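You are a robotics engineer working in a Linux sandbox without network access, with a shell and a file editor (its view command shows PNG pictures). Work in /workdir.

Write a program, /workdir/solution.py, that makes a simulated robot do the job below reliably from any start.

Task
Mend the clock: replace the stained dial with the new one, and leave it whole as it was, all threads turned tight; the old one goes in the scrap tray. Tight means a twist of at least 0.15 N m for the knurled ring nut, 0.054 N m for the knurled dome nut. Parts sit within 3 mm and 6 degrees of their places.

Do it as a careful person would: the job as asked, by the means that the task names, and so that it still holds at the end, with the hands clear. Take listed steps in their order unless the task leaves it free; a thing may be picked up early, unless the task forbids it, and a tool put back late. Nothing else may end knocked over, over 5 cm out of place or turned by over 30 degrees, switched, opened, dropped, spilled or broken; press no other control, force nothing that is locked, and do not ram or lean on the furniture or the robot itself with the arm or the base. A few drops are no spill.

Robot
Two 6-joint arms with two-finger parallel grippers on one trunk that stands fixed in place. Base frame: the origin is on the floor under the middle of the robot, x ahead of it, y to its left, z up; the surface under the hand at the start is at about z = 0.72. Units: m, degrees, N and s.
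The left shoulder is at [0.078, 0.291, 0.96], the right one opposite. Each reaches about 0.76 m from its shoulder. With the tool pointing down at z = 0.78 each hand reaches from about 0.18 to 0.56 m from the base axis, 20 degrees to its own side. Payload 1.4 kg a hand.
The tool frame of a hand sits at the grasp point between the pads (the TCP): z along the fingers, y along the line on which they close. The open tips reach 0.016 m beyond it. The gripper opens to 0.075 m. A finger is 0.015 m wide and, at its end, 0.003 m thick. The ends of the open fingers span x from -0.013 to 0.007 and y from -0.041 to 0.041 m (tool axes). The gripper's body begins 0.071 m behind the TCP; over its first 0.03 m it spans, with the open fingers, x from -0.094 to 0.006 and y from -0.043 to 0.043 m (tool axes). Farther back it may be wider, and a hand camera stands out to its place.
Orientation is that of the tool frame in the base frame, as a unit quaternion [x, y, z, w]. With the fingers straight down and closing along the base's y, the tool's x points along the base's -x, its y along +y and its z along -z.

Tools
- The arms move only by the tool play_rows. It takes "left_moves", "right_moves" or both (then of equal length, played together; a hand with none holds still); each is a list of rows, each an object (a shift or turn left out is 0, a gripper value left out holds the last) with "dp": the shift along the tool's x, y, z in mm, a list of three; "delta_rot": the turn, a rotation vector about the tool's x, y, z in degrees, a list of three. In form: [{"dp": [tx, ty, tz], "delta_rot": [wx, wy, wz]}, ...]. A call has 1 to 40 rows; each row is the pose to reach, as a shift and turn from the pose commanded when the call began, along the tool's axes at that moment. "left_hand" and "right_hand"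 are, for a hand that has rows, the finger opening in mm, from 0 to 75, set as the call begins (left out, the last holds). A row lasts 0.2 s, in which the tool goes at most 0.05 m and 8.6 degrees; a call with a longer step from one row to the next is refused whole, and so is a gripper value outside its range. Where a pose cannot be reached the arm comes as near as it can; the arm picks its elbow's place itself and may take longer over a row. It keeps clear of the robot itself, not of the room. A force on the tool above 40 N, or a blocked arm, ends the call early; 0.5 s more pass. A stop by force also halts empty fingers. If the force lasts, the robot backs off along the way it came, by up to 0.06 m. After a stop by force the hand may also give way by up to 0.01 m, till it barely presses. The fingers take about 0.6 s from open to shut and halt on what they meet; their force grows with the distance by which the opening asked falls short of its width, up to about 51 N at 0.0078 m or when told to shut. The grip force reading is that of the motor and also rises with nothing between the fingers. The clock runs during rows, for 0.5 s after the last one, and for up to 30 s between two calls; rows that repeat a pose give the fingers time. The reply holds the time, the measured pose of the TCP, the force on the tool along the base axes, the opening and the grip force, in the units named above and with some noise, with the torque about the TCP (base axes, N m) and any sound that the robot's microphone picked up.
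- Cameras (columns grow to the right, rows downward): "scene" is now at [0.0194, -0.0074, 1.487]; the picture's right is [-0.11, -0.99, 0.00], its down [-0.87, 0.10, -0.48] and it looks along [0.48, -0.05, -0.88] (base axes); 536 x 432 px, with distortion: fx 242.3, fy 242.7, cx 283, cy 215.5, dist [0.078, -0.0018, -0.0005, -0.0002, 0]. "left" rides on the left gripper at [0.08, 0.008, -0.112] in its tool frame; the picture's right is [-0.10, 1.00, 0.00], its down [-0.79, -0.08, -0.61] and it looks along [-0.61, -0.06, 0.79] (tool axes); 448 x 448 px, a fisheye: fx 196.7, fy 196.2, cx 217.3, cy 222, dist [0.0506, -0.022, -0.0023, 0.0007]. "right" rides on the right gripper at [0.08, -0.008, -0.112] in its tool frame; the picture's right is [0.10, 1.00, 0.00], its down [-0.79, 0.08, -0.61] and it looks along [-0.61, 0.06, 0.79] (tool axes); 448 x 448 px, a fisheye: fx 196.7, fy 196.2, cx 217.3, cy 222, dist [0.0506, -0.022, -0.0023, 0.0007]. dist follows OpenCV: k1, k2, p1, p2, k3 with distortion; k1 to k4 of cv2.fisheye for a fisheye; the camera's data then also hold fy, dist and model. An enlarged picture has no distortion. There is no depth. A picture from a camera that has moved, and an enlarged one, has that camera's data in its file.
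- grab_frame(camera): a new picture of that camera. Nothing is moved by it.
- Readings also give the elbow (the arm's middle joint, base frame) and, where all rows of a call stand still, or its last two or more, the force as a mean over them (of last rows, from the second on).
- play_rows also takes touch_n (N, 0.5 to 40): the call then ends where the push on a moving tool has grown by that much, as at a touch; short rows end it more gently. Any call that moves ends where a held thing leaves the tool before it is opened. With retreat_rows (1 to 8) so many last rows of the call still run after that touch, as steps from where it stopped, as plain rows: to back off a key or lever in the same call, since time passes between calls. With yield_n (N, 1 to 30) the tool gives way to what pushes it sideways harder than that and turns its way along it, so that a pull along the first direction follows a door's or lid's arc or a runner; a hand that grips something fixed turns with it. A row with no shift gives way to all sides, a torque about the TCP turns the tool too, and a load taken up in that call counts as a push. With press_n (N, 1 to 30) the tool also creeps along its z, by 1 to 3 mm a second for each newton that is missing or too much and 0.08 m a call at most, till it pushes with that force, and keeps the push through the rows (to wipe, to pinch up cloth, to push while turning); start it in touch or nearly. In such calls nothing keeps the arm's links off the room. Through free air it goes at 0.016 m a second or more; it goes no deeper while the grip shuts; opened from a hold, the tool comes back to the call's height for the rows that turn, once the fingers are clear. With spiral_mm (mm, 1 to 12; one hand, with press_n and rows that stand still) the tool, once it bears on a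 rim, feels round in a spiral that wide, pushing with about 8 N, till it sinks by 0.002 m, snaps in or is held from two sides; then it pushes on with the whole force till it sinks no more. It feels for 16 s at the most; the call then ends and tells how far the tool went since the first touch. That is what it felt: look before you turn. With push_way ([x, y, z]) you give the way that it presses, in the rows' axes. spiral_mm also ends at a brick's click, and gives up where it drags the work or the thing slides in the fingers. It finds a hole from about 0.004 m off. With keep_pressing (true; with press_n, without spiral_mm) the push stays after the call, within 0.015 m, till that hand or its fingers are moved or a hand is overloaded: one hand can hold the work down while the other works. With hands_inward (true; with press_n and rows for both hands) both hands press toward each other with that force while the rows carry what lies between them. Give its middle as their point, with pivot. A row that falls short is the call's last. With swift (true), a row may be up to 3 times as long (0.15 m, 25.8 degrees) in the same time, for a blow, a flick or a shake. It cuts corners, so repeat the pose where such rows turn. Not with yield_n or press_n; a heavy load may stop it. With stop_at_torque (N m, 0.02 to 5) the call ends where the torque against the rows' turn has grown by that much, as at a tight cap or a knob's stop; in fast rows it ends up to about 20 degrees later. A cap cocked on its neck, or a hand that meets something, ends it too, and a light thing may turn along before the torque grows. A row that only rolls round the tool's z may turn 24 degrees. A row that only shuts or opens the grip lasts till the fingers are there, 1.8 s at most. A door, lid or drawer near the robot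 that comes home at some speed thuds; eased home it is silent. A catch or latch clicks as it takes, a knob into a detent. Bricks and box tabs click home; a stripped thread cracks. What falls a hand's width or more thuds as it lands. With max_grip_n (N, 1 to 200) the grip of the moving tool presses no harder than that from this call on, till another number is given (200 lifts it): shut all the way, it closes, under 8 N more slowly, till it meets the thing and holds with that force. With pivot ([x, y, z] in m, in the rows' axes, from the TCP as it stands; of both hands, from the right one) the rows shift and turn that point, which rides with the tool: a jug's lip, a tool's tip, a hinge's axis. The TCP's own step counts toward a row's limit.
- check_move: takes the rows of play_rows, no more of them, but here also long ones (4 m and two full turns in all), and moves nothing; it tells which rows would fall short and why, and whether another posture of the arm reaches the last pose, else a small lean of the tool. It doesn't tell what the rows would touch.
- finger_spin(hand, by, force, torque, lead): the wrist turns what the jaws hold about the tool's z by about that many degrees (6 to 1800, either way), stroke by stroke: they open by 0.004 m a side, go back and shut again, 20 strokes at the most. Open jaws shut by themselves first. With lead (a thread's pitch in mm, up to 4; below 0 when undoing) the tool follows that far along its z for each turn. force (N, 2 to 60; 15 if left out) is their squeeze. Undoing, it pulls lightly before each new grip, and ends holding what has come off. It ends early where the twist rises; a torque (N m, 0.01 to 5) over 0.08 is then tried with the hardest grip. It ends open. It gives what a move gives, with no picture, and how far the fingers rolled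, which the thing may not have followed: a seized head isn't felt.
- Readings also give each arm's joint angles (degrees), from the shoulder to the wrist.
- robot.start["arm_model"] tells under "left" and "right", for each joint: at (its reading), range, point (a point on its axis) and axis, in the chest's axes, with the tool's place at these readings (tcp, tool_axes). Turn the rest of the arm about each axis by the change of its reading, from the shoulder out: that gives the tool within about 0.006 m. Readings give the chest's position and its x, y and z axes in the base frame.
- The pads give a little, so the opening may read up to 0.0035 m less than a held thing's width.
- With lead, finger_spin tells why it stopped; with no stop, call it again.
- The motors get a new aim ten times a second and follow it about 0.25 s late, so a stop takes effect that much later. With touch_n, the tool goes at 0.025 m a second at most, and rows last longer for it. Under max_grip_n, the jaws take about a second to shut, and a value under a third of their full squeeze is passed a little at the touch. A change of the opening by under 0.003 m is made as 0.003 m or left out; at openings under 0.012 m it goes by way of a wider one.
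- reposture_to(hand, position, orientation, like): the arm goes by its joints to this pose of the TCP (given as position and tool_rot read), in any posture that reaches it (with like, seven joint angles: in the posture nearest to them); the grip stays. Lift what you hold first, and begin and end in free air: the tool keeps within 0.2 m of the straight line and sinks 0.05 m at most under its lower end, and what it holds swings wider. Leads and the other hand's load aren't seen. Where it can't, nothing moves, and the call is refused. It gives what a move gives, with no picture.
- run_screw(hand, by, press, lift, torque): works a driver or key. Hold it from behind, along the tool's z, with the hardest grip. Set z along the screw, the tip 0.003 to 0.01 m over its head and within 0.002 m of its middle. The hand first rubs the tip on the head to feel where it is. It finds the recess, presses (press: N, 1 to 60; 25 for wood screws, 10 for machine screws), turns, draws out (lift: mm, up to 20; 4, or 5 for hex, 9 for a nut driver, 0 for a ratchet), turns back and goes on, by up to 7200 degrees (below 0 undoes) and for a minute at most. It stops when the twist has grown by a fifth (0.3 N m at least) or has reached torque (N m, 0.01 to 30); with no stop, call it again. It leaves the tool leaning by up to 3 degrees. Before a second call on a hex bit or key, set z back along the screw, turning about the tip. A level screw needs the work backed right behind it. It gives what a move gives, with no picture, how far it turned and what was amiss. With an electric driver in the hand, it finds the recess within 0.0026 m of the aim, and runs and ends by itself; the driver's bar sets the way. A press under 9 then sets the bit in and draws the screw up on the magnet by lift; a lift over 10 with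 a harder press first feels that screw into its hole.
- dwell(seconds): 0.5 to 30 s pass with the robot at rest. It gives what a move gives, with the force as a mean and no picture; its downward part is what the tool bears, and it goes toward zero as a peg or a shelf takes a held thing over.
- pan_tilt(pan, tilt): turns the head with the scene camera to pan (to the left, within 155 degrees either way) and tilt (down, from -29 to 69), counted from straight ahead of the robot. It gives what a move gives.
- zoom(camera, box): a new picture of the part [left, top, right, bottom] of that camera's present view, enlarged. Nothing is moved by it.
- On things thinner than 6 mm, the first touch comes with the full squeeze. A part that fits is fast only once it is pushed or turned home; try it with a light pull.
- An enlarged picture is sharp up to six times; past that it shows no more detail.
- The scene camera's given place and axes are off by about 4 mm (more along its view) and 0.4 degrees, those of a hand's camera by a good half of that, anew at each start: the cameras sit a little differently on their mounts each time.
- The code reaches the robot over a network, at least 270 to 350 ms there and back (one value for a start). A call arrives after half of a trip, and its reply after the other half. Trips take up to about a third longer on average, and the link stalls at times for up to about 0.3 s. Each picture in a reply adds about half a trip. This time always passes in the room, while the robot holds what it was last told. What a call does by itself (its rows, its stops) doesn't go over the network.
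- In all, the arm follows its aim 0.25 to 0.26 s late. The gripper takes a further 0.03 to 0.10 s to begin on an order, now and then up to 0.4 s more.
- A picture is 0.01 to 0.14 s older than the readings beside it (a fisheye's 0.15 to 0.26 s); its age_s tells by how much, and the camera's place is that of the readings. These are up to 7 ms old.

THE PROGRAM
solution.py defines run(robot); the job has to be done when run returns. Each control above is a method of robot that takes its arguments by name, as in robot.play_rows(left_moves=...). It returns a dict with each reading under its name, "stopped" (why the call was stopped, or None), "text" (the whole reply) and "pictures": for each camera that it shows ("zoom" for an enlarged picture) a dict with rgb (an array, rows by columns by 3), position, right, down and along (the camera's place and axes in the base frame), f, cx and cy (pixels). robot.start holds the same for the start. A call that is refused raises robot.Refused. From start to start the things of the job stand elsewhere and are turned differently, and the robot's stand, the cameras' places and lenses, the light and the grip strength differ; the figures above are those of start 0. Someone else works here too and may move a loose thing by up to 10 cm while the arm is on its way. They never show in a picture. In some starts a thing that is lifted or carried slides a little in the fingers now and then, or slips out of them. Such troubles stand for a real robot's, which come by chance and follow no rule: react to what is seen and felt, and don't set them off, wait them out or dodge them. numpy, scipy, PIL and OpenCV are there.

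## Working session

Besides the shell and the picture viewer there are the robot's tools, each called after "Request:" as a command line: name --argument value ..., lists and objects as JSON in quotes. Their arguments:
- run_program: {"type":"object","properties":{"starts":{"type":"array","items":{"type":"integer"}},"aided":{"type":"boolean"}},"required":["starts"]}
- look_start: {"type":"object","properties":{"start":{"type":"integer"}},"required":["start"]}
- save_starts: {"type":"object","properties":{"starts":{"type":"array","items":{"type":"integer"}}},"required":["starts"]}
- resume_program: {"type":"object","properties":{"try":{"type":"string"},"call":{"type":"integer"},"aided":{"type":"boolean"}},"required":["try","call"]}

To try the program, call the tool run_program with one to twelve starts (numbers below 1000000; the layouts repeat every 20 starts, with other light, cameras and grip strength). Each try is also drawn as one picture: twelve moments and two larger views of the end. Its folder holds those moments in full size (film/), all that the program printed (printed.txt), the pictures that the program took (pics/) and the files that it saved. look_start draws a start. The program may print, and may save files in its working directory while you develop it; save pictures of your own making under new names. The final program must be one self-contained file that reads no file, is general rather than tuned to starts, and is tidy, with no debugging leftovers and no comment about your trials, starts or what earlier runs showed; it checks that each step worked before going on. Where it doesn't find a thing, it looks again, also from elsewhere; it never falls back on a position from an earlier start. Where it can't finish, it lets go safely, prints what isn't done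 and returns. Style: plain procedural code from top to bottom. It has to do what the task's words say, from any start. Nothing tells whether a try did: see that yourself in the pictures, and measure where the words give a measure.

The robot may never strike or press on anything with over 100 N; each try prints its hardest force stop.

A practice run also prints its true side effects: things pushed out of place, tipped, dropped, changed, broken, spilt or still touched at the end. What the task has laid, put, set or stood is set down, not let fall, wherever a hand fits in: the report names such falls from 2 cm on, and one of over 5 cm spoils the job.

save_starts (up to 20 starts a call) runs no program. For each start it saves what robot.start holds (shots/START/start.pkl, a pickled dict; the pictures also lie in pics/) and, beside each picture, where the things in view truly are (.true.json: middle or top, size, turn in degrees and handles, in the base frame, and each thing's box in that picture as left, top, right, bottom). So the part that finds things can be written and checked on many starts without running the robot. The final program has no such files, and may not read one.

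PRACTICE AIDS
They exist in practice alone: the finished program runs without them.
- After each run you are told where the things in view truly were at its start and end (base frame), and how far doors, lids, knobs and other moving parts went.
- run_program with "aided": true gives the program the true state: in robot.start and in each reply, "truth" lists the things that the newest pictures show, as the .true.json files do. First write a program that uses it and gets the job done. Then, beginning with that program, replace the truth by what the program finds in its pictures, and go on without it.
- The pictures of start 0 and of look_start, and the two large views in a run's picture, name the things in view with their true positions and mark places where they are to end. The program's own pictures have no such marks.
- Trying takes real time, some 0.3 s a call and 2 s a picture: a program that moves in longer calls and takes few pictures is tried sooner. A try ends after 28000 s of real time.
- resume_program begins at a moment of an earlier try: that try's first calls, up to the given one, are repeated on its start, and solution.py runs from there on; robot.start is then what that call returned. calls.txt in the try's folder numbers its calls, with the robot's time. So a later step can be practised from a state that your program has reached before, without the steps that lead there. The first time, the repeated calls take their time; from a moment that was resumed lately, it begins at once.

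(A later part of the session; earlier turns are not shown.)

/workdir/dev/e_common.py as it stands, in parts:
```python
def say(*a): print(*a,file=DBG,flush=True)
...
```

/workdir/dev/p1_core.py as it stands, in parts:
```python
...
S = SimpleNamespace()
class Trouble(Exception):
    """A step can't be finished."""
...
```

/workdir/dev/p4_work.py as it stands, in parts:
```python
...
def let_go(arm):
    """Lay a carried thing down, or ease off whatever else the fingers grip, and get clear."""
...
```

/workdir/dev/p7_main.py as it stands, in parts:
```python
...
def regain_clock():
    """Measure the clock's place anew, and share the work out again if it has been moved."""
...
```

```bash
cd /workdir/dev; cat p5_dial.py p6_back.py p7_main.py
```

```text
# ---------------------------------------------------------------- swapping the dials

WALL = 53 * MM                # from a dial's middle to the middle of its rim
RIM_GRIPS = [hold(turn(z=wall) @ shift(WALL), 5.5 * MM * abs(np.sin(np.radians(pitch))), yaw, pitch)
             for wall in (0, 90, 180, 270) for yaw in (0, 180) for pitch in (0, 12, -12, 24, -24, 36)]


def grip_costs(arm, dial):
    """For each way to take a dial by its rim, how awkward it is at this place; infinite if out of reach."""
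    costs = []
    for grip in RIM_GRIPS:
        ends = [posture(arm, pose @ grip) for pose in (raised(dial, CARRY), dial)]
        if any(q is None for q in ends):
            costs.append(np.inf)
        else:
            stretch = np.interp(np.degrees(ends[0][2]), (20, 40, 50), (4, 0.3, 0))
            stretch += max(0, 14 - min(slack(arm, q) for q in ends)) / 10
            costs.append(crowding(dial @ grip) + stretch + np.degrees(np.arccos(-grip[2, 2])) / 40)
    return np.array(costs)


def best_carry(source, goals):
    """The cheapest (cost, arm, grip, goal) that takes a dial from the source to one of the goals."""
    best = (np.inf, None, None, None)
    for arm in S.arms.values():
        first = grip_costs(arm, source)
        for goal in goals if np.isfinite(first).any() else ():
            costs = first + grip_costs(arm, goal)
            if costs.min() < best[0]:
                best = (costs.min(), arm, RIM_GRIPS[costs.argmin()], goal)
    return best


def choose_stopover(dial, goals):
    """The cost and pose of a bare place at which to lay a dial down, so that another grip brings it to a goal."""
    room, points = clearance(dial)
    worth = np.minimum(room, 0.09) - 0.1 * norm(points[..., :2] - (0.38, 0.15), axis=2)
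    worth[apply(inv(S.clock), points)[..., 1] > 0.08] = -1
    best = (np.inf, None)
    for _ in range(5):
        index = np.unravel_index(worth.argmax(), worth.shape)
        for yaw in range(0, 360, 45) if room[index] > 0.07 else ():
            stop = level(*points[index][:2], TABLE + PLATE, heading(S.clock) + yaw)
            edge = apply(inv(stop), points)[..., :2]
            if room[np.abs(edge).max(axis=2) < 0.056].min() > 0.012:
                cost = best_carry(stop, goals)[0]
                cost += best_carry(dial, [stop])[0] if cost < best[0] else 0
                best = (cost, stop) if cost < best[0] else best
        worth[norm(points - points[index], axis=2) < 0.06] = -1
    return best


def plan_carry(dial, goals):
    """The arm, grip and place of a dial's next carry, and whether that place is a goal and no mere stopover."""
    cost, arm, grip, goal = best_carry(dial, goals)
    if cost > 2:
        detour, stop = choose_stopover(dial, goals)
        say('stopover', cost, detour)
        if detour < cost:
            return (*best_carry(dial, [stop])[1:], False)
    if arm is None:
        raise Trouble("no grip reaches the dial")
    say('carry', cost, arm.name, grip[:3, 3], grip[:3, 2])
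    return arm, grip, goal, True


def check_dial(arm):
    """Measure how the dial now sits in the fingers."""
    seen = see_dial(arm, where(arm) @ arm.held) if gripping(arm) else None
    if seen is None:
        raise Trouble("the dial is not in the fingers")
    say('   held n%d' % S.n, (miss(inv(arm.held) @ seen, np.eye(4)) * [1e3, 1e3, 1e3, 57.3, 57.3, 57.3]).round(1))
    arm.held = seen


def take_dial(arm, dial, grip, refuge):
    """Lift a dial by its rim."""
    make_way(arm)
    travel(arm, raised(dial, CARRY) @ grip, gap=22 * MM)
    look(arm, dial, 30 * MM)
    move(arm, shift(z=18 * MM) @ dial @ grip, step=15 * MM)
    look(arm, dial)
    home(arm, shift(z=1 * MM) @ dial @ grip, dial, side=2.5 * MM, up=1.5 * MM)
    fingers(arm, 0, 6, max_grip_n=45)
    dbg('dial gripped', 'stained dial', 'new dial', arm=arm)
    if not gripping(arm):
        raise Trouble("the dial's rim is not between the fingers")
    arm.held, arm.refuge, S.faced = inv(grip), refuge, False
    move(arm, shift(z=14 * MM) @ dial @ grip, step=3 * MM)
    move(arm, raised(dial, CARRY) @ grip, step=8 * MM)
    dbg('dial up', 'stained dial', 'new dial', 'case', arm=arm)
    check_dial(arm)


def scrap_dial():
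    """Lift the stained dial off and lay it in the tray."""
    for _ in range(4):
        stand_back()
        S.tray = search("scrap tray", find_tray)
        if S.faced:
            find_clock()
        old = S.clock if S.faced else search("stained dial", lambda: find_loose_dial(S.dial))
        if np.abs(apply(inv(S.tray), old[:3, 3])[:2]).max() < 30 * MM:
            return learn_veins()
        arm, grip, goal, _ = plan_carry(old, [S.tray @ level(0, 0, PLATE, yaw) for yaw in (0, 90, 180, 270)])
        goal = goal @ shift(*(-0.1 * grip[:2, 3]))
        take_dial(arm, old, grip, goal)
        set_down(arm, goal)
        dbg('dial laid', 'stained dial', arm=arm)
        rise(arm)
    raise Trouble("the stained dial does not get into the tray")


def lower(arm, place, within, wiggle=0.0):
    """Sink the held thing until it is this near to a place; where it catches, rub it to and fro across the shaft."""
    def offset():
        return apply(inv(place) @ where(arm), arm.held[:3, 3])

    def pose(depth, aside=(0, 0), yaw=0.0):
        return place @ level(*aside, max(lowest, 0) - depth, yaw) @ inv(arm.held)

    lowest, rubs = offset()[2], 0
    while rubs < (3 if offset()[2] < within else 10 if offset()[2] < within + 2 * MM else 24):
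        before = offset()
        if not rubs:
            move(arm, pose(7 * MM), step=2.5 * MM)
            way, reach = np.degrees(np.arctan2(-offset()[1], -offset()[0])), 4 * MM
        else:
            aside, yaw = apply(turn(z=way), (reach, 0, 0))[:2], wiggle * (-1) ** rubs
            move(arm, pose(4 * MM), pose(4 * MM, aside, yaw), pose(6 * MM, aside, yaw), step=2 * MM)
            way, reach = way + 206, np.clip(reach + (7 * MM - norm((offset() - before)[:2])) / 3, 3 * MM, 12 * MM)
        dbg('lower', rubs, '%.0f' % (reach / MM), str(offset().round(4) / MM), S.what, arm=arm)
        lowest, rubs = (offset()[2], 0) if offset()[2] < lowest - 2.5 * MM else (lowest, rubs + 1)
    move(arm, pose(5 * MM), step=2 * MM)
    dbg('lowered', str(offset().round(4) / MM), S.what, arm=arm)
    if offset()[2] > within + 2.5 * MM or norm(offset()[:2]) > 6 * MM:
        raise Trouble("the hole does not find the shaft")


def insert_dial(arm):
    """Bring the held dial over the shaft and down onto the case, with the pin in its hole."""
    over = raised(S.clock, CARRY)
    travel(arm, over @ inv(arm.held), pace=0.7, load=arm.held)
    check_dial(arm)
    aside = -(inv(arm.held) @ arm.eye)[:3, 3] * (0.15, 0.15, 0)
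    for steps in range(1, 5):
        if look_past_dial(arm, 30 * MM):
            break
        move(arm, over @ shift(*aside * steps) @ shift(z=6 * MM * steps) @ inv(arm.held))
    else:
        raise Trouble("the case is out of sight")
    for _ in range(4):
        home(arm, over @ shift(z=-3 * MM) @ inv(arm.held), side=1.5 * MM, up=2 * MM)
        check_dial(arm)
        look_past_dial(arm, 10 * MM)
        dbg('hover', 'new dial', 'case', arm=arm)
        if norm(miss(over, where(arm) @ arm.held)[:2]) < 2 * MM:
            break
    lower(arm, S.clock, 2 * MM, 3)
    press(arm, 1)
    release(arm, 14 * MM)
    rise(arm)


def dial_seated():
    """Whether the working hand sees a dial that lies on the case as flat and as low as the old one did."""
    arm = S.arm
    make_way(arm)
    arm.error = S.reckoning.copy()
    travel(arm, hold(S.clock, ABOVE + 10 * MM))
    seen = see_dial(arm, S.clock, 12 * MM)
    if seen is None:
        return False
    off = miss(where(arm) @ seen, S.clock)
    dbg('seated?', 'new dial', str((off * [1e3, 1e3, 1e3, 57.3, 57.3, 57.3]).round(1)))
    return off[2] < 4 * MM and np.degrees(norm(off[3:5])) < 1.4


def fit_dial():
    """Put the new dial on the case, by way of a stopover if no one grip will do."""
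    for _ in range(4):
        stand_back()
        dial = search("new dial", lambda: find_loose_dial(S.tray))
        S.dial = S.dial if on_case(dial[:3, 3]) else dial
        arm, grip, goal, direct = plan_carry(dial, [S.clock])
        take_dial(arm, dial, grip, S.dial if direct else goal)
        if direct:
            insert_dial(arm)
            S.faced = dial_seated()
        else:
            set_down(arm, goal)
            rise(arm)
        if S.faced:
            S.dial = S.clock
            return
    raise Trouble("the new dial does not lie flat on the case")


# ---------------------------------------------------------------- putting the parts back

def flush(pitch):
    """Height of the finger ends' middle when their lower edge rests on something."""
    return 6 * MM * abs(np.sin(np.radians(pitch)))


def choose_grip(part):
    """The best arm and grip for a lying part, and whether that grip also serves at the shaft."""
    best = (np.inf,)
    for arm, pitch, yaw in product(S.arms.values(), {S.pitch, 0, 15, 30}, range(-180, 180, 15)):
        if part.blade and 15 < abs(yaw) < 165:
            continue
        serves = arm is S.arm and pitch == S.pitch and (not part.blade or S.span[0] < yaw < S.span[1] and abs(yaw) < 90)
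        cost = (0 if serves else 1) + abs(pitch - S.pitch) / 40 + abs(yaw) / (150 if part.blade and serves else 2000)
        goal = hold(part.pose, 0, yaw, pitch)
        cost += crowding(goal)
        if cost < best[0] and all(posture(arm, raised(goal, z)) is not None for z in (goal[2, 3], CARRY)):
            best = (cost, arm, pitch, yaw, serves)
    if len(best) == 1:
        raise Trouble("no hand reaches the %s" % part.name)
    _, arm, pitch, yaw, serves = best
    say('grip', part.name, '%.2f' % best[0], arm.name, pitch, yaw, serves)
    if not part.blade:
        part.pose, yaw = part.pose @ turn(z=yaw), 0
    return arm, hold(np.eye(4), flush(pitch), yaw, pitch), serves


def fetch(arm, part, grip):
    """Pick a part up with the finger ends flush with its underside, so that its height in the hand is known."""
    make_way(arm)
    travel(arm, raised(part.pose, CARRY) @ grip, gap=75 * MM)
    spot_part(arm, part, 40 * MM, 15)
    move(arm, raised(part.pose, CARRY) @ grip, gap=part.width + 18 * MM)
    move(arm, shift(z=22 * MM) @ part.pose @ grip, step=15 * MM)
    spot_part(arm, part, 15 * MM, 9)
    goal = part.pose @ grip
    for attempt in range(5):
        if attempt:
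            move(arm, shift(z=9 * MM) @ goal, shift(z=-4 * MM) @ goal, step=3 * MM)
        else:
            land(arm, goal)
        trust(arm, raised(where(arm), goal[2, 3]))
        spot_part(arm, part, 9 * MM, 6)
        error = miss(part.pose @ grip, where(arm))[:3] * (1, 1, 0)
        along, across, _ = error @ goal[:3, :3]
        dbg('landed', part.name, along / MM, across / MM, arm=arm)
        if abs(across) < 3 * MM and abs(along) < (1.6 + 0.4 * attempt) * MM:
            break
        goal = shift(*0.6 * error) @ goal
    pose, part.pose = part.pose, None
    grip_part(arm, part, 45)
    arm.held, arm.refuge = shift(along) @ inv(grip), part.spot
    move(arm, shift(z=20 * MM) @ pose @ grip, step=5 * MM)
    dbg('fetched', part.name, arm=arm)
    rise(arm)


def shift_part(part):
    """Move a part from where it lies badly to a good place on the table."""
    arm, grip, _ = choose_grip(part)
    choose_spot(part, (arm, grip))
    fetch(arm, part, grip)
    park(arm, part)


def check_part(arm, part):
    """Measure how the part now sits in the fingers; a nut that hardly shows counts as sitting as it did."""
    seen = see_part(arm, part, where(arm) @ arm.held, 6 * MM, 15, 0.3)
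    if not holding(arm, part) or seen is None and part.blade:
        raise Trouble("the %s does not sit right in the fingers" % part.name)
    arm.held = arm.held if seen is None else seen


def put_on(part, z, yaw, within):
    """Bring the held part over the shaft and down it to this height."""
    arm, place = S.arm, S.clock @ level(0, 0, z, yaw)
    come_over(yaw + heading(inv(arm.held)) - 90)
    check_part(arm, part)
    home(arm, raised(place, MOUNTED + SHAFT + 4 * MM) @ inv(arm.held), S.clock, side=1.3 * MM, up=2 * MM)
    lower(arm, place, within)


def push_on(part):
    """Slide the held clock hand down its pipe, pointing at 12, and press it home."""
    arm, place = S.arm, S.clock @ shift(z=part.seat)
    S.heard = ""
    put_on(part, part.seat, 0, 2.5 * MM)
    goal, arm.held = place @ inv(arm.held), None
    for higher in (0, 3 * MM):
        if higher and "snap" not in S.heard:
            release(arm, 6 * MM)
            home(arm, shift(z=higher) @ goal, S.clock)
            grip_part(arm, part, 200)
        for newtons in range(8, 32, 5):
            if "snap" not in S.heard:
                press(arm, newtons)
                dbg('press', newtons, part.name)
        move(arm, where(arm), step=4 * MM)
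    release(arm, 10 * MM)
    move(arm, hold(S.clock, ABOVE - 10 * MM), step=6 * MM)
    look(arm, S.clock)
    dbg('pushed', part.name)
    if "snap" not in S.heard or not points_at_twelve(part):
        raise Trouble("the %s does not sit right" % part.name)


def points_at_twelve(part):
    place = S.clock @ shift(z=part.seat)
    seen = see_part(S.arm, part, place, 6 * MM, 21, 0.3)
    return seen is not None and abs(heading(inv(place) @ where(S.arm) @ seen)) < 4


def turn_in(arm, grip, z, yaws, **options):
    """Turn a nut slowly about the shaft; grip is the pose of the finger ends on it."""
    count = int(abs(yaws[1] - yaws[0]) / 6.5) + 1
    goals = [S.clock @ level(0, 0, z, yaw) @ grip for yaw in np.linspace(*yaws, count + 1)[1:]]
    return move(arm, *goals, spin=7, **options)


def yaw_of(arm):
    return S.span[0] + (heading(inv(S.clock) @ where(arm)) - 90 - S.span[0] + 60) % 360 - 60


def start_thread(part):
    """Set the held nut on its thread and turn until it has caught."""
    arm, (first, last) = S.arm, S.span
    z = part.seat + 6 * part.lead
    for _ in range(6):
        put_on(part, z, last, 0.8 * MM)
        turn_in(arm, inv(arm.held), z - 3 * MM, (last, first))
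        dbg('started', part.name)
        if threaded(arm) and holding(arm, part):
            part.threaded, arm.held = z, None
            return
        rise(arm)
    raise Trouble("the %s does not catch its thread" % part.name)


def tighten(arm, part, z, idle):
    """Turn on in small steps with the hardest grip until the twist has been well over what is asked."""
    fingers(arm, 0, 3, max_grip_n=200)
    firm = 0.0
    for yaw in np.arange(yaw_of(arm), S.span[0] + 3, -3)[:16]:
        turn_in(arm, hold(np.eye(4), DEPTH), z, (yaw, yaw - 3))
        dbg('tighten', yaw, yaw_of(arm), part.name)
        call("dwell", seconds=0.5)
        firm += max(0, (twisting(arm) - idle) / part.tight - 1)
        say('   twist %.2f firm %.2f' % (twisting(arm), firm))
        if firm > 1.2 and holding(arm, part):
            return True
    return False


def screw_home(part):
    """Run a started nut down stroke by stroke and tighten it."""
    arm, (first, last) = S.arm, S.span
    wide, idle = part.width + 8 * MM, [0.06]
    if height(arm) > ABOVE:
        come_over(last, wide)
    for stroke in range(25):
        z = max(part.threaded - part.lead * (last - yaw_of(arm)) / 360, part.seat)
        swing(arm, (z + DEPTH + 5 * MM,), (yaw_of(arm), last), wait=3, gap=wide,
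              end=[hold(S.clock, z + DEPTH + up * MM, last) for up in (3, 0)])
        learn_sag(arm, 0.3)
        home(arm, hold(S.clock, z + DEPTH, last), S.clock if stroke % 3 == 0 else None, up=1.5 * MM)
        part.threaded = None
        grip_part(arm, part, 30)
        part.threaded = z
        reply = turn_in(arm, hold(np.eye(4), DEPTH), z - 1 * MM, (last, first), stop_at_torque=0.03 + 0.3 * part.tight)
        dbg('stroke', stroke, yaw_of(arm), part.name)
        if not reply["stopped"]:
            idle.append(twisting(arm))
        elif tighten(arm, part, z, max(0.07, np.median(idle))):
            dbg('tight', '%.3f' % np.median(idle), part.name)
            release(arm, 10 * MM)
            rise(arm)
            return
    part.threaded = None
    raise Trouble("the %s does not get tight" % part.name)


def put_back(part):
    """Take a part from wherever it is now and make it fast on the shaft."""
    if part.threaded is None:
        if part.pose is None:
            take_off(part)
        if not choose_grip(part)[2]:
            shift_part(part)
        fetch(S.arm, part, choose_grip(part)[1])
        (start_thread if part.lead else push_on)(part)
    if part.lead:
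        screw_home(part)
    part.spot = None


# ---------------------------------------------------------------- the job

def share_work():
    """Choose the working hand and places for the parts, and measure that hand's camera over the bare table."""
    choose_arm()
    S.reckoning = None
    for part in S.parts:
        if part.pose is None:
            choose_spot(part)
    for part in S.parts:
        travel(S.arm, hold(part.spot, 0.09), gap=75 * MM)
        if calibrate_eye(S.arm):
            return
    raise Trouble("the hand's camera does not make out its fingers")


def survey():
    stand_back()
    find_clock()
    S.dial = search("new dial", lambda: find_dial(TABLE + PLATE, [S.clock]))
    S.tray = search("scrap tray", find_tray)
    share_work()
    S.faced = True


def regain_clock():
    """Measure the clock's place anew, and share the work out again if it has been moved."""
    before = S.clock
    stand_back()
    find_clock()
    if norm(S.clock[:2, 3] - before[:2, 3]) > 20 * MM:
        share_work()


def persist(step, *things):
    """Run a step; after a mishap free the hands, look at the clock anew and take the step up again."""
    for attempt in range(7):
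        try:
            if attempt and S.faced:
                regain_clock()
            return step(*things)
        except Trouble as trouble:
            print("Mishap: %s." % trouble)
            say('MISHAP', S.n, trouble)
            for arm in sorted(S.arms.values(), key=gripping, reverse=True):
                with suppress(Trouble):
                    let_go(arm)
    raise Trouble("too many mishaps")


def begin(robot):
    vars(S).update(robot=robot, reply=robot.start, lenses=robot.start["pictures"], heard="", overview=None,
                   arms={hand: make_arm(robot.start, hand) for hand in ("left", "right")},
                   parts=make_parts(), faced=False, reckoning=None)


def list_steps():
    steps = [("find the things", survey)]
    steps += [("take the %s off" % part.name, take_off, part) for part in S.parts]
    steps += [("scrap the stained dial", scrap_dial), ("fit the new dial", fit_dial)]
    steps += [("put the %s back" % part.name, put_back, part) for part in S.parts[::-1]]
    return steps + [("clear the hands", stand_back)]


def run(robot):
    begin(robot)
    steps = list_steps()
    for number, (what, *step) in enumerate(steps):
        try:
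            persist(*step)
        except (Trouble, robot.Refused) as trouble:
            print("Stopped: %s.\nNot done: %s." % (trouble, "; ".join(left[0] for left in steps[number:])))
            with suppress(Trouble, robot.Refused):
                stand_back()
            return
        print("Done: %s." % what)
```

```bash
cd /workdir/dev; cat dev_hooks.py e_common.py full.py x1.py mk.sh f.sh
```

```text
# ======== dev only
import pickle, json, os, sys, traceback, copy
np.set_printoptions(precision=2, suppress=True, linewidth=200)
LOG=[]
_call=call
def snapshot():
    return copy.deepcopy({k:v for k,v in vars(S).items() if k not in ('robot','lenses','picture','reply','dbg','overview','first','dummy')})
def call(name, **kw):
    r=_call(name,**kw)
    S.n=getattr(S,'n',0)+1
    LOG.append((name,copy.deepcopy(kw),r,snapshot(),[f.name for f in traceback.extract_stack()[:-1] if f.filename.endswith('solution.py')][2:]))
    if 'left_position' in r:
        ex=[l for l in r['text'].split('\n') if not l.startswith(('left_','right_','chest','head','time_s')) and 'joints allow' not in l]
        if ex: say('   [%d %s]'%(S.n,name),[x[:150] for x in ex])
    return r
def checkpoint(name):
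    say('== checkpoint',name,'call',S.n)
    d=snapshot(); d['lenses']=S.lenses; d['reply']=S.reply; d['first']=getattr(S,'first',None)
    pickle.dump(d,open('ck_%s.pkl'%name,'wb'))
def restore(robot,path):
    vars(S).update(pickle.load(open(path,'rb'))); S.robot=robot; S.overview=None; S.heard=''
def truth(name,r=None):
    for t in (r or S.reply).get('truth',[]):
        if t['name']==name and 'centre' in t: return t
def st(arm,tag='',ref=None):
    ref=S.clock if ref is None else ref
    P=inv(ref)@where(arm); r=S.reply
    print('%-10s n=%d t=%.0f'%(tag,S.n,r['time_s']),'tip',P[:3,3]/MM,'z',np.degrees(P[:2,2]),'yaw %.1f'%wrap(heading(P)-90),'gap %.1f'%(arm.gap/MM),'grip',r[arm.name+'_grip_force'],'F',r[arm.name+'_force'],'Tz',r[arm.name+'_torque'][2])
def run(robot):
    try: main(robot)
    except Exception as e:
        say(traceback.format_exc(limit=-4)); print('EXC',repr(e))
    finally:
        pickle.dump(LOG,open('log.pkl','wb'))
def snap(arm,half=22*MM,at=(0,0,0)):
    return zoom(arm.name,apply(inv(arm.eye)@shift(*at),np.vstack([ring(half,-8*MM),ring(half,8*MM)])))
def say(*a): print(*a,file=DBG,flush=True)
DBG=open('dbg.txt','w')
def dbg(tag,*more,arm=None):
    arm=arm or S.arm; P=inv(S.clock)@where(arm); r=S.reply; ex=[]
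    for m in more:
        t=isinstance(m,str) and [t for t in r.get('truth',[]) if m in t['name'] and 'centre' in t]
        ex.append('%s yaw %s tilt %s z %s'%(t[0]['centre'][:2],t[0]['yaw'],t[0]['tilt'],t[0]['foot_top_z'][0]) if t else '%.1f'%m if isinstance(m,float) else str(m))
    say('%s n%d t%.0f'%(tag,S.n,r['time_s']),(P[:3,3]/MM).round(1),'tilt',np.degrees(P[:2,2]).round(1),'gap %.1f'%(arm.gap/MM),'F',r[arm.name+'_force'],'T','%.2f'%twisting(arm),'lag6 %.1f'%np.degrees(arm.aim-arm.q)[5],*ex)
def extra(number):
    pass
def main(robot):
    if 'CK' in globals():
        restore(robot,CK); first=S.number
    else:
        begin(robot); S.n=0; first=0; LOG.append(('start',{},robot.start,snapshot(),[]))
    for number,(what,*step) in list(enumerate(list_steps()))[first:]:
        S.number=number; S.what=step[1].name if len(step)>1 else 'new dial'
        checkpoint(str(number)); say('##',what)
        try: persist(*step)
        except Trouble as t:
            print('STOP',what,t); return
        if number==0: print(S.arm.name,S.pitch,S.span)
        extra(number)
    print('ALL DONE')
def extra(number):
    if number in (0,4):
        stand_back(); take_overview()
        for p in S.parts:
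            f=find_part(p); say('FIND',number,p.name,None if f is None else (f[:2,3].round(3),round(heading(f))),None if p.pose is None else (p.pose[:2,3].round(3),round(heading(p.pose))))
#!/bin/sh
cd /workdir/dev; cat p[0-9]_*.py dev_hooks.py e_common.py $1 > ../solution.py; python3 -m py_compile ../solution.py; date
#!/bin/sh
# f.sh run_dir lo hi [cols]
awk -v a=$2 -v b=$3 '{if(match($0,/ n[0-9]+ /)){n=substr($0,RSTART+2,RLENGTH-3)+0}; if(n>=a&&n<=b)print}' /workdir/runs/$1/dbg.txt | sed -e 's/lag6 [-0-9.]* //' -e 's/tilt \[[^]]*\] //' -e 's/  */ /g' | cut -c1-${4:-150}
```

```bash
cd /workdir; ls -la runs/032_start17 runs/032_start34; du -sh runs; for s in 17 34 20 23 25 30 35; do echo "== $s"; grep -n "MISHAP\|^## " runs/032_start$s/dbg.txt | cut -c1-110 | grep -B1 MISHAP; done
```

```text
runs/032_start17:
total 20248
drwxr-xr-x  2 agent agent    4096 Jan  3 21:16 .
drwxr-xr-x 70 agent agent    4096 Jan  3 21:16 ..
-rw-r--r--  1 agent agent   12857 Jan  1  1970 calls.txt
-rw-r--r--  1 agent agent 1909049 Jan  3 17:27 ck_0.pkl
-rw-r--r--  1 agent agent 1909400 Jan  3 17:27 ck_1.pkl
-rw-r--r--  1 agent agent 1909779 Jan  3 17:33 ck_2.pkl
-rw-r--r--  1 agent agent 1910097 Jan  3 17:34 ck_3.pkl
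-rw-r--r--  1 agent agent 1910118 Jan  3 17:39 ck_4.pkl
-rw-r--r--  1 agent agent 1910724 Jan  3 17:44 ck_5.pkl
-rw-r--r--  1 agent agent 1981877 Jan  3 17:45 ck_6.pkl
-rw-r--r--  1 agent agent 1981770 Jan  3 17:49 ck_7.pkl
-rw-r--r--  1 agent agent 1981331 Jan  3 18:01 ck_8.pkl
-rw-r--r--  1 agent agent 1980996 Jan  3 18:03 ck_9.pkl
-rw-r--r--  1 agent agent   38648 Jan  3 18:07 dbg.txt
-rw-r--r--  1 agent agent 1175942 Jan  1  1970 film.png
-rw-r--r--  1 agent agent     387 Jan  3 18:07 printed.txt
-rw-r--r--  1 agent agent   74442 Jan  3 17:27 solution.py

runs/032_start34:
total 12440
drwxr-xr-x  2 agent agent    4096 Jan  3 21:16 .
drwxr-xr-x 70 agent agent    4096 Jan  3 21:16 ..
-rw-r--r--  1 agent agent    6721 Jan  1  1970 calls.txt
-rw-r--r--  1 agent agent 1909494 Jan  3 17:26 ck_0.pkl
-rw-r--r--  1 agent agent 1909269 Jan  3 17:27 ck_1.pkl
-rw-r--r--  1 agent agent 1909655 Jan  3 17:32 ck_2.pkl
-rw-r--r--  1 agent agent 1909958 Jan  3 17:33 ck_3.pkl
-rw-r--r--  1 agent agent 1909989 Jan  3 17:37 ck_4.pkl
-rw-r--r--  1 agent agent 1910724 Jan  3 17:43 ck_5.pkl
-rw-r--r--  1 agent agent   13608 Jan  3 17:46 dbg.txt
-rw-r--r--  1 agent agent 1146213 Jan  1  1970 film.png
-rw-r--r--  1 agent agent     302 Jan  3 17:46 printed.txt
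-rw-r--r--  1 agent agent   74442 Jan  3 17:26 solution.py
1.2G	runs
== 17
337:## put the minute hand back
353:MISHAP 530 the minute hand is not between the fingers
364:MISHAP 546 the minute hand is not where it was
375:MISHAP 561 the minute hand is not where it was
386:MISHAP 576 the minute hand is not where it was
397:MISHAP 591 the minute hand is not where it was
408:MISHAP 606 the minute hand is not where it was
419:MISHAP 621 the minute hand is not where it was
== 34
138:## scrap the stained dial
140:MISHAP 261 the dial is out of sight
142:MISHAP 273 the dial is out of sight
144:MISHAP 285 the dial is out of sight
146:MISHAP 297 the dial is out of sight
148:MISHAP 309 the dial is out of sight
150:MISHAP 321 the dial is out of sight
152:MISHAP 333 the dial is out of sight
== 20
183:## put the ring nut back
188:MISHAP 318 the ring nut is not where it was
== 23
318:## put the dome nut back
338:MISHAP 550 the hole does not find the shaft
== 25
202:## put the hour hand back
215:MISHAP 336 stopped in row 1 (right hand): the force on the tool passed its limit at 40 N (the readings are
== 30
148:## fit the new dial
151:MISHAP 279 the dial is out of sight
197:## put the ring nut back
252:MISHAP 451 a pose is beyond the left arm's reach
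== 35
146:## fit the new dial
153:MISHAP 277 stopped in row 8 (left hand): the held thing left the tool; the commanded pose is now the measu
245:MISHAP 384 the hole does not find the shaft
```

```bash
cd /workdir; sed -n 337,376p runs/032_start17/dbg.txt | sed -e 's/lag6 [-0-9.]* //' -e 's/  */ /g' | cut -c1-190; grep "checkpoint" runs/032_start17/dbg.txt; echo; sed -n 136,146p runs/032_start34/dbg.txt | cut -c1-190;  grep "checkpoint" runs/032_start34/dbg.txt; grep parked runs/032_start17/dbg.txt | cut -c1-220
```

```text
## put the minute hand back
grip minute hand 0.00 left 0 0 True
grip minute hand 0.00 left 0 0 True
 see minute hand n514 0.48 [-5. -2.74] -1.0 like 0
 see minute hand n517 0.59 [ 0.57 -2.09] 1.5 like 0
land n519 t1112 [-115.6 -133.7 -33.2] tilt [-1.2 -0.6] gap 30.4 F [-1.0, 2.1, 6.6] T 0.01 7
 see minute hand n521 0.61 [0.03 1.15] -1.0 like 0
landed n521 t1114 [-117.8 -133.2 -33. ] tilt [-1.3 -0.6] gap 30.6 F [0.0, -0.4, 0.2] T 0.06 [0.398, 0.156] yaw -94.0 tilt 0 z 0.72 -2.9 -8.8
 see minute hand n523 0.50 [ 1.84 -3.05] -1.0 like 0
landed n523 t1118 [-113. -132.2 -33. ] tilt [-1.7 -0.6] gap 30.1 F [-0.8, 5.1, 6.7] T 0.12 [0.398, 0.156] yaw -94.0 tilt 0 z 0.72 1.5 -5.8
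 see minute hand n525 0.46 [ 0.18 -2.95] 0.5 like 0
landed n525 t1122 [-111.6 -132.4 -33. ] tilt [-2.3 -0.3] gap 30.1 F [-1.4, 3.9, 6.9] T 0.09 [0.398, 0.156] yaw -94.0 tilt 0 z 0.72 4.3 -4.5
 see minute hand n527 0.43 [-0.72 -3.41] -1.0 like 0
landed n527 t1125 [-109.4 -135.9 -33. ] tilt [-2.1 -0.4] gap 30.1 F [-1.0, 2.9, 6.3] T 0.11 [0.398, 0.156] yaw -94.0 tilt 0 z 0.72 4.3 -1.3
 see minute hand n529 0.42 [ 0.84 -2.57] 2.0 like 0
landed n529 t1129 [-107.4 -138.3 -33. ] tilt [-1.9 -0.4] gap 30.1 F [-0.4, 4.3, 9.4] T 0.05 [0.398, 0.156] yaw -94.0 tilt 0 z 0.72 4.6 0.1
MISHAP 530 the minute hand is not between the fingers
 tile minute hand n538 0.54 [0.51 0.13 0.75]
 tile minute hand n539 0.88 [0.37 0.17 0.72]
 tile minute hand n540 0.45 [0.41 0.17 0.72]
 tile minute hand n541 0.88 [0.37 0.17 0.72]
 tile minute hand n542 0.54 [0.49 0.15 0.72]
 tile minute hand n543 0.39 [ 0.26 -0.24 0.72]
 tile minute hand n544 0.65 [ 0.45 -0.1 0.72]
grip minute hand 0.10 left 0 -15 True
grip minute hand 0.10 left 0 -15 True
 see minute hand n546 0.35 [ -8.23 -32.19] -2.0 like 0
MISHAP 546 the minute hand is not where it was
 tile minute hand n553 0.54 [0.51 0.13 0.75]
 tile minute hand n554 0.88 [0.37 0.17 0.72]
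 tile minute hand n555 0.45 [0.41 0.17 0.72]
 tile minute hand n556 0.88 [0.37 0.17 0.72]
 tile minute hand n557 0.54 [0.49 0.15 0.72]
 tile minute hand n558 0.40 [ 0.26 -0.24 0.72]
 tile minute hand n559 0.65 [ 0.45 -0.1 0.72]
grip minute hand 0.14 left 0 -15 True
grip minute hand 0.14 left 0 -15 True
 see minute hand n561 0.35 [ -9.08 -33.73] -2.0 like 0
MISHAP 561 the minute hand is not where it was
 tile minute hand n568 0.54 [0.51 0.13 0.75]
== checkpoint 0 call 0
== checkpoint 1 call 9
== checkpoint 2 call 84
== checkpoint 3 call 110
== checkpoint 4 call 170
== checkpoint 5 call 246
== checkpoint 6 call 274
== checkpoint 7 call 329
== checkpoint 8 call 467
== checkpoint 9 call 512

parked n253 t521 [126.7 -19.4  -3.1] tilt [-0.3 -0.1] gap 36.4 F [1.1, 0.6, -1.7] T 0.01 lag6 0.3 [0.449, -0.263] yaw -139.0 tilt 0 z 0.72
== checkpoint 5 call 254
## scrap the stained dial
carry 1.800000000000002 right [-0.   -0.05  0.  ] [ 0.59 -0.   -0.81]
MISHAP 261 the dial is out of sight
carry 1.800000000000001 right [-0.   -0.05  0.  ] [ 0.59 -0.   -0.81]
MISHAP 273 the dial is out of sight
carry 1.8000000000000032 right [-0.   -0.05  0.  ] [ 0.59 -0.   -0.81]
MISHAP 285 the dial is out of sight
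carry 1.800000000000002 right [-0.   -0.05  0.  ] [ 0.59 -0.   -0.81]
MISHAP 297 the dial is out of sight
== checkpoint 0 call 0
== checkpoint 1 call 19
== checkpoint 2 call 84
== checkpoint 3 call 109
== checkpoint 4 call 165
== checkpoint 5 call 254
parked n83 t195 [ -38.2 -130.9   -2.3] tilt [0.1 0.2] gap 26.9 F [-0.4, 0.5, -0.9] T 0.04 lag6 -0.1 [0.347, 0.096] yaw -160.0 tilt 0 z 0.72
parked n109 t234 [-103.7 -124.3   -4.6] tilt [ 0.1 -0.1] gap 25.8 F [-0.2, -0.1, -1.9] T 0.04 lag6 0.8 [0.398, 0.155] yaw -93.0 tilt 0 z 0.72
parked n169 t341 [  23.5 -133.2   -4.3] tilt [-0.1 -0.5] gap 28.8 F [0.2, -0.5, -0.6] T 0.01 lag6 1.3 [0.359, 0.025] yaw -90.0 tilt 0 z 0.72
parked n245 t530 [-133.8  -37.5   -3.4] tilt [-0.1 -0.1] gap 36.8 F [1.4, -1.0, -2.0] T 0.02 lag6 -0.6 [0.441, 0.2] yaw -145.0 tilt 0 z 0.72
```

View /workdir/runs/032_start17/film.png

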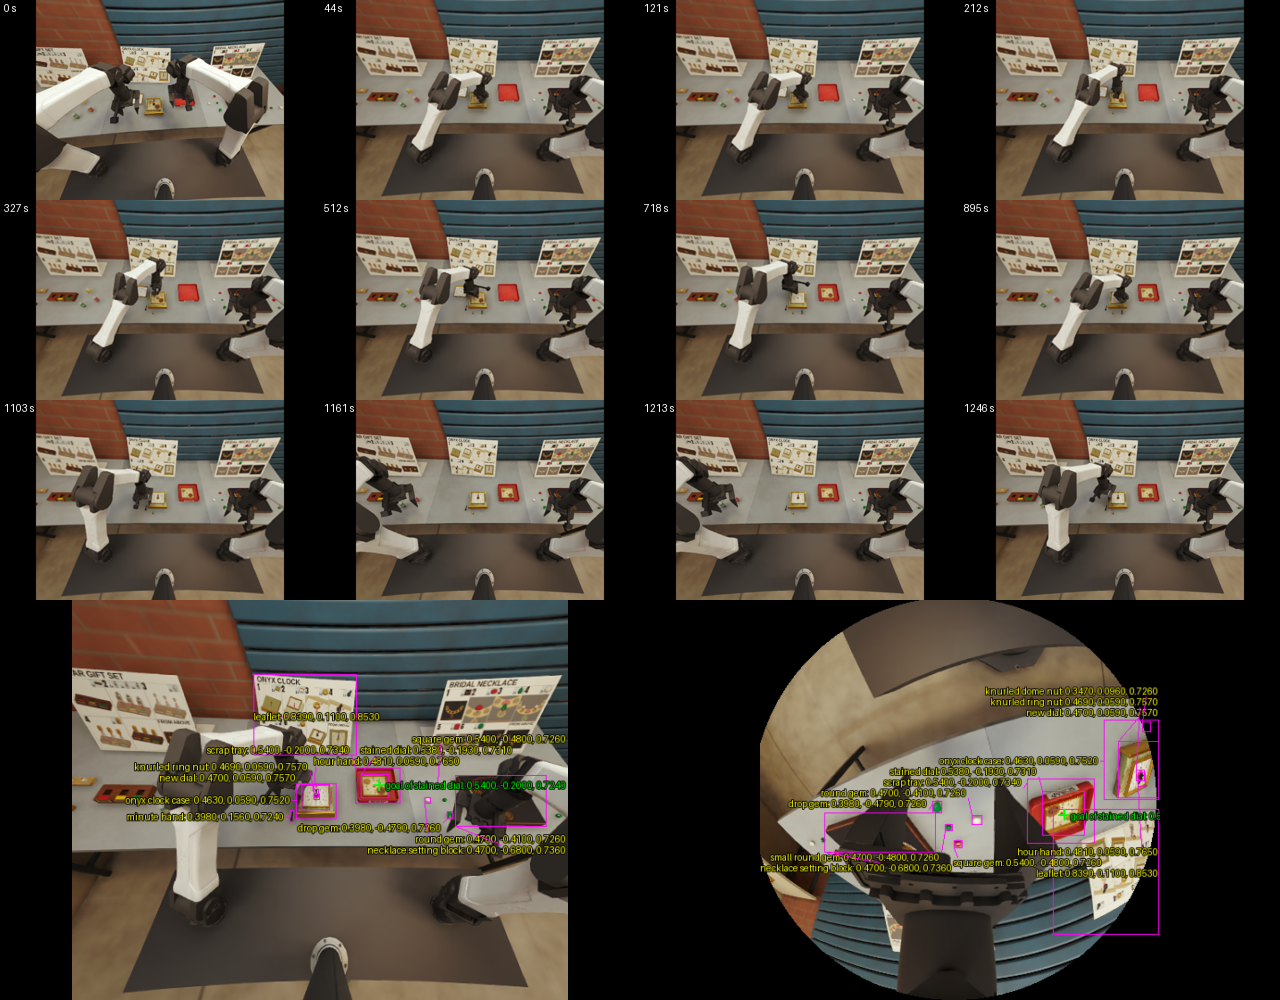

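```bash
cd /workdir/dev; cat > stop1.py <<'EOF'
_persist=persist
def persist(step,*things):
    for attempt in range(2):
        try:
            if attempt and S.faced: regain_clock()
            step(*things); raise SystemError('step done')
        except Trouble as trouble:
            print("Mishap: %s." % trouble); say('MISHAP', S.n, trouble)
            for arm in sorted(S.arms.values(), key=gripping, reverse=True):
                with suppress(Trouble): let_go(arm)
    raise Trouble('stop')
EOF
(echo "CK='/workdir/runs/032_start17/ck_9.pkl'"; cat full.py stop1.py) > tmp.py; ./mk.sh tmp.py
```

```text
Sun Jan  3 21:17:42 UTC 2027
```

Request:
resume_program --try "032_start17" --call 512 --aided true

```text
start 17: the program ran to its end; ended at 1157 s after 36 calls; force stops 0; side effects: none; picture: runs/033_start17/film.png
truly, at the start (base frame, m): new dial middle [0.553, 0.216, 0.727], turned 87.0 degrees; knurled ring nut middle [0.47, 0.06, 0.757], turned -90.0 degrees; stained dial middle [0.47, 0.06, 0.757], turned -90.0 degrees; scrap tray top [0.54, -0.2, 0.724], turned -90.0 degrees; onyx clock case middle [0.464, 0.06, 0.752], turned -90.0 degrees; scrap tray middle [0.54, -0.2, 0.734], turned -90.0 degrees; round gem middle [0.47, -0.41, 0.726], turned -90.0 degrees
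truly, at the end (base frame, m): new dial middle [0.47, 0.059, 0.757], turned -88.0 degrees; knurled ring nut middle [0.469, 0.058, 0.757], turned -60.0 degrees; hour hand middle [0.481, 0.058, 0.765], turned -90.0 degrees; minute hand middle [0.398, 0.156, 0.724], turned -94.0 degrees; knurled dome nut middle [0.347, 0.096, 0.726], turned -160.0 degrees; stained dial middle [0.538, -0.193, 0.731], turned -90.0 degrees; scrap tray top [0.54, -0.2, 0.724], turned -90.0 degrees; onyx clock case middle [0.463, 0.058, 0.752], turned -89.0 degrees; drop gem middle [0.398, -0.479, 0.726], turned 60.0 degrees; round gem middle [0.47, -0.41, 0.726], turned -90.0 degrees; small round gem middle [0.47, -0.48, 0.726], turned -90.0 degrees; square gem middle [0.54, -0.48, 0.726], turned -110.0 degrees; scrap tray middle [0.54, -0.2, 0.734], turned -90.0 degrees; necklace setting block middle [0.47, -0.68, 0.736], turned -90.0 degrees; rose attar vial middle [0.46, 0.545, 0.75], turned -78.0 degrees; leaflet middle [0.839, 0.11, 0.853], turned -95.0 degrees
Mishap: the minute hand is not between the fingers.
Mishap: the minute hand is not where it was.
STOP put the minute hand back stop
```

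```bash
cd /workdir; dev/f.sh 033_start17 0 999 170 | head -40; cat dev/mon.py; python3 dev/mon.py runs/033_start17 4 320 514 517 521 523 525 527 529 546
```

```text
== checkpoint 9 call 512
## put the minute hand back
grip minute hand 0.00 left 0 0 True
grip minute hand 0.00 left 0 0 True
 see minute hand n514 0.48 [-4.87 -3.04] -1.0 like 0
 see minute hand n517 0.58 [ 0.44 -1.51] 1.5 like 0
land n519 t1112 [-115.3 -132. -33.4] gap 30.4 F [-1.5, 1.9, 5.7] T 0.00 7
 see minute hand n521 0.60 [0.29 0.93] -0.5 like 0
landed n521 t1114 [-117.6 -131.6 -33. ] gap 30.6 F [1.3, -1.1, -0.1] T 0.04 [0.398, 0.155] yaw -94.0 tilt 0 z 0.72 -1.3 -9.0
 see minute hand n523 0.51 [ 2.24 -3.5 ] -0.5 like 0
landed n523 t1118 [-112.9 -132.6 -33. ] gap 30.1 F [-0.1, 3.2, 6.2] T 0.09 [0.398, 0.156] yaw -94.0 tilt 0 z 0.72 1.4 -6.4
 see minute hand n525 0.46 [-0.69 -3.28] -1.0 like 0
landed n525 t1122 [-111.5 -134.2 -33. ] gap 29.9 F [-0.4, 5.0, 7.3] T 0.11 [0.398, 0.156] yaw -94.0 tilt 0 z 0.72 3.2 -4.1
 see minute hand n527 0.44 [-0.45 -2.98] -0.5 like 0
landed n527 t1125 [-109.5 -136.4 -33. ] gap 30.1 F [-1.6, 4.2, 4.2] T 0.13 [0.398, 0.156] yaw -94.0 tilt 0 z 0.72 4.1 -1.4
 see minute hand n529 0.43 [-0.02 -2.69] -0.0 like 0
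landed n529 t1129 [-107.7 -139.1 -33. ] gap 30.1 F [-2.3, 3.9, 7.6] T 0.04 [0.398, 0.156] yaw -94.0 tilt 0 z 0.72 4.2 0.6
MISHAP 530 the minute hand is not between the fingers
 tile minute hand n538 0.53 [0.47 0.13 0.75]
 tile minute hand n539 0.89 [0.37 0.17 0.72]
 tile minute hand n540 0.46 [0.41 0.17 0.72]
 tile minute hand n541 0.87 [0.37 0.17 0.72]
 tile minute hand n542 0.53 [0.48 0.15 0.72]
 tile minute hand n543 0.43 [ 0.26 -0.24 0.72]
 tile minute hand n544 0.65 [ 0.45 -0.1 0.72]
grip minute hand 0.14 left 0 -15 True
grip minute hand 0.14 left 0 -15 True
 see minute hand n546 0.37 [ -9.48 -32.37] -3.5 like 0
MISHAP 546 the minute hand is not where it was
# usage: mon.py run cols width call numbers...  (pictures by call index in log)
import sys,pickle,glob,cv2,numpy as np
d=glob.glob('/workdir/runs/%03d_*'%int(sys.argv[1]))[0] if sys.argv[1].isdigit() else sys.argv[1]
L=pickle.load(open(d+'/log.pkl','rb')); cols,w=int(sys.argv[2]),int(sys.argv[3])
P={(e[3].get('n',0)):(e,p) for e in L for p in e[2].get('pictures',{}).values()}
sel=[]
for a in sys.argv[4:]:
    if a.isdigit(): sel.append(int(a))
    elif '-' in a and a[0].isdigit(): lo,hi=map(int,a.split('-')); sel+=[k for k in P if lo<=k<=hi]
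    else: sel+=[k for k,(e,p) in P.items() if a in e[4]]
ims=[]
for k in sel:
    if k not in P: continue
    im=P[k][1]['rgb']; s=w/max(im.shape[:2]); im=cv2.resize(im,None,fx=s,fy=s,interpolation=cv2.INTER_AREA if s<1 else cv2.INTER_CUBIC)
    im=(255*(im/255.)**0.8).astype(np.uint8)
    c=np.zeros((w,w,3),np.uint8); c[:im.shape[0],:im.shape[1]]=im[:w,:w]; cv2.putText(c,str(k),(4,16),0,0.55,(0,255,0),2); ims.append(c)
cols=min(cols,len(ims))
while len(ims)%cols: ims.append(np.zeros_like(ims[0]))
cv2.imwrite('/workdir/pics/a.png',np.vstack([np.hstack(ims[i:i+cols]) for i in range(0,len(ims),cols)])[...,::-1])
```

View /workdir/pics/a.png

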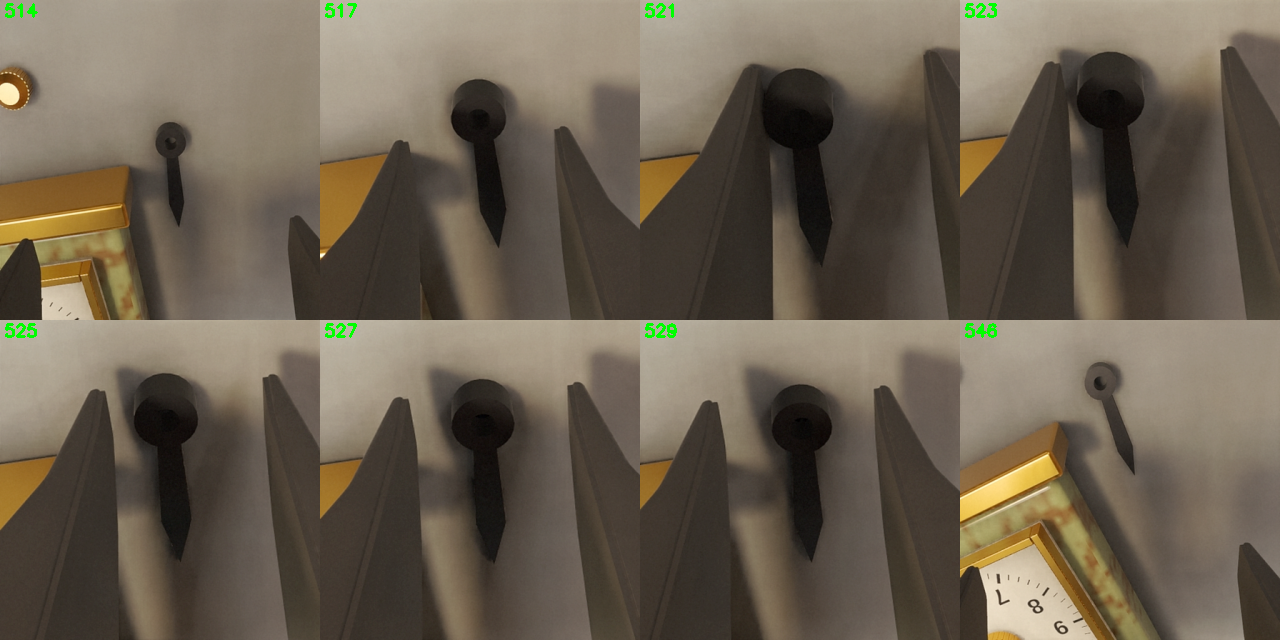

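```bash
cd /workdir/dev; cat t4.py off.py; python3 t4.py 033_start17 left 513 531 "minute" | cut -c1-200
```

```text
from off import *
import sys
L=loadd(sys.argv[1]); hand=sys.argv[2]
for n in range(int(sys.argv[3]),int(sys.argv[4])+1):
    e=ent(L,n); st=e[3]; a=st['arms'][hand]
    if 'left_position' not in e[2]: continue
    vars(S).update(st)
    C=inv(S.clock); H=a.held if a.held is not None else np.eye(4)
    w=(C@forward(a,a.want+a.error)@H)[:3,3]/MM; p=(C@where(a)@H)[:3,3]/MM
    tr=[t['centre'] for t in e[2].get('truth',[]) if sys.argv[5] in t['name'] and 'centre' in t]
    print(n,e[4][-4:-2],'want',w.round(1),'is-want',(p-w).round(1),'q',np.degrees(a.q).round(0),'dq',np.degrees(a.q-a.want).round(1),'lean',a.lean.round(1),tr)
import glob,pickle,os
for f in sorted(glob.glob('/workdir/dev/p[0-9]_*.py')): exec(compile(open(f).read(),f,'exec'))
np.set_printoptions(precision=2, suppress=True, linewidth=200)
def load(n):
    d=glob.glob('/workdir/runs/%03d_*'%n)[0]
    return pickle.load(open(d+'/log.pkl','rb'))
def ent(L,n): return [e for e in L if e[3].get('n')==n][0]
def pic(e): return list(e[2]['pictures'].values())[0]
def show(img,name='a'):
    if isinstance(img,list):
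        h=max(i.shape[0] for i in img); img=np.hstack([np.pad(i if i.ndim==3 else np.dstack([i]*3),((0,h-i.shape[0]),(0,2),(0,0))) for i in img])
    img=np.clip(img,0,255).astype(np.uint8)
    cv2.imwrite(f'/workdir/pics/{name}.png',img[...,::-1] if img.ndim==3 else img)
def gridlines(im,step):
    im=im.copy(); im[::step]=im[::step]*0.5+[0,127,0]; im[:,::step]=im[:,::step]*0.5+[0,127,0]; return im
def loadd(d): return pickle.load(open(glob.glob('/workdir/runs/'+d+'*')[0]+'/log.pkl','rb'))
say=print
def overlay(picture,part,pose,half=0.03):
    cell=0.0002; m=outline(part,inv(pose)[:3,3],0,cell); h=len(m)//2
    im=sample(picture,pose,grid(h*cell,cell)).astype(np.float32); im=255*(im/255)**0.7
    e=cv2.Canny((m*255).astype(np.uint8),50,100)>0; im[e]=[0,255,0]
    if part.blade: im=im[:h+70,h-90:h+90]
    return im
513 ['put_back', 'fetch'] want [-104.2 -127.4   45. ] is-want [-0.1  0.5 -0.1] q [23. 35. 95. 52. 91. 18.] dq [-0.1  0.1 -0.1  0.  -0.1 -0.3] lean [-1. -1.  1. -1.  1. -1.] []
515 ['put_back', 'fetch'] want [-109.3 -130.1   45. ] is-want [-0.4 -0.2 -0.4] q [22. 34. 96. 51. 91. 16.] dq [-0.1 -0.1  0.2 -0.2 -0.1 -0.4] lean [-1. -1.  1. -1.  1. -1.] [[0.398, 0.155, 0.724]]
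516 ['put_back', 'fetch'] want [-109.3 -130.1  -11. ] is-want [-0.6  0.4  0.1] q [22. 42. 99. 40. 91. 16.] dq [-0.2  0.1 -0.2  0.2 -0.1 -0.3] lean [-1.  1.  1. -1.  1. -1.] [[0.398, 0.155, 0.724]]
518 ['fetch', 'land'] want [-108.9 -131.7  -36. ] is-want [-6.6 -0.3  2.7] q [ 22.  45. 101.  36.  92.  17.] dq [-0.5 -0.5  0.1  0.8  0.9 -0.6] lean [-1.  1.  1. -1.  1.  1.] [[0.398, 0.155, 0.724]]
519 ['fetch', 'land'] want [-108.9 -131.7  -40. ] is-want [-6.4 -0.3  6.6] q [ 22.  46. 101.  36.  92.  17.] dq [-0.5 -1.2  0.1  1.5  0.9 -0.6] lean [-1.  1.  1. -1.  1.  1.] [[0.398, 0.155, 0.724]]
520 ['fetch', 'land'] want [-115.9 -132.4  -36. ] is-want [-1.7  0.9  3. ] q [ 22.  45. 101.  36.  92.  17.] dq [-0.3 -0.6  0.1  0.4 -0.  -0.3] lean [-1. -1.  1.  1.  1. -1.] [[0.398, 0.155, 0.724]]
522 ['put_back', 'fetch'] want [-103.5 -131.2  -37. ] is-want [-9.4 -1.4  8.4] q [ 23.  45. 100.  38.  93.  18.] dq [-0.7 -1.3 -0.2  2.7  1.4 -0.3] lean [ 1.   1.   0.4 -1.  -1.   1. ] [[0.398, 0.156,
524 ['put_back', 'fetch'] want [ -99.7 -132.3  -37. ] is-want [-11.7  -1.9   8.7] q [23. 45. 99. 39. 93. 19.] dq [-0.8 -1.3 -0.2  2.9  1.8 -0.6] lean [ 1.   1.   0.4 -1.  -1.   1. ] [[0.398, 0.156, 0.
526 ['put_back', 'fetch'] want [ -97.4 -134.3  -37. ] is-want [-12.1  -2.    7.7] q [ 24.  44. 100.  39.  93.  19.] dq [-0.8 -1.3  0.1  2.6  1.8 -0.4] lean [ 1.  1.  1. -1. -1.  1.] [[0.398, 0.156, 0.
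528 ['put_back', 'fetch'] want [ -96.6 -136.8  -37. ] is-want [-11.   -2.2   6.8] q [ 24.  43. 100.  40.  93.  20.] dq [-0.7 -1.1 -0.   2.5  1.7 -0.4] lean [ 1.  1.  1. -1. -1.  1.] [[0.398, 0.156, 0.
530 ['fetch', 'grip_part'] want [ -96.7 -136.9  -39.8] is-want [-2.4 -2.7 -0.9] q [ 25.  44. 100.  38.  92.  20.] dq [-0.1  0.2  0.1  0.4  0.2 -0. ] lean [ 1.  1.  1. -1. -1.  1.] [[0.398, 0.156, 0.72
531 ['let_go', 'release'] want [ -99.1 -139.6  -40.8] is-want [-1.9 -0.8 -0.9] q [ 24.  44. 101.  37.  92.  20.] dq [-0.2  0.   0.3 -0.2  0.1 -0.1] lean [ 1.  1.  1. -1. -1.  1.] [[0.398, 0.156, 0.724
```

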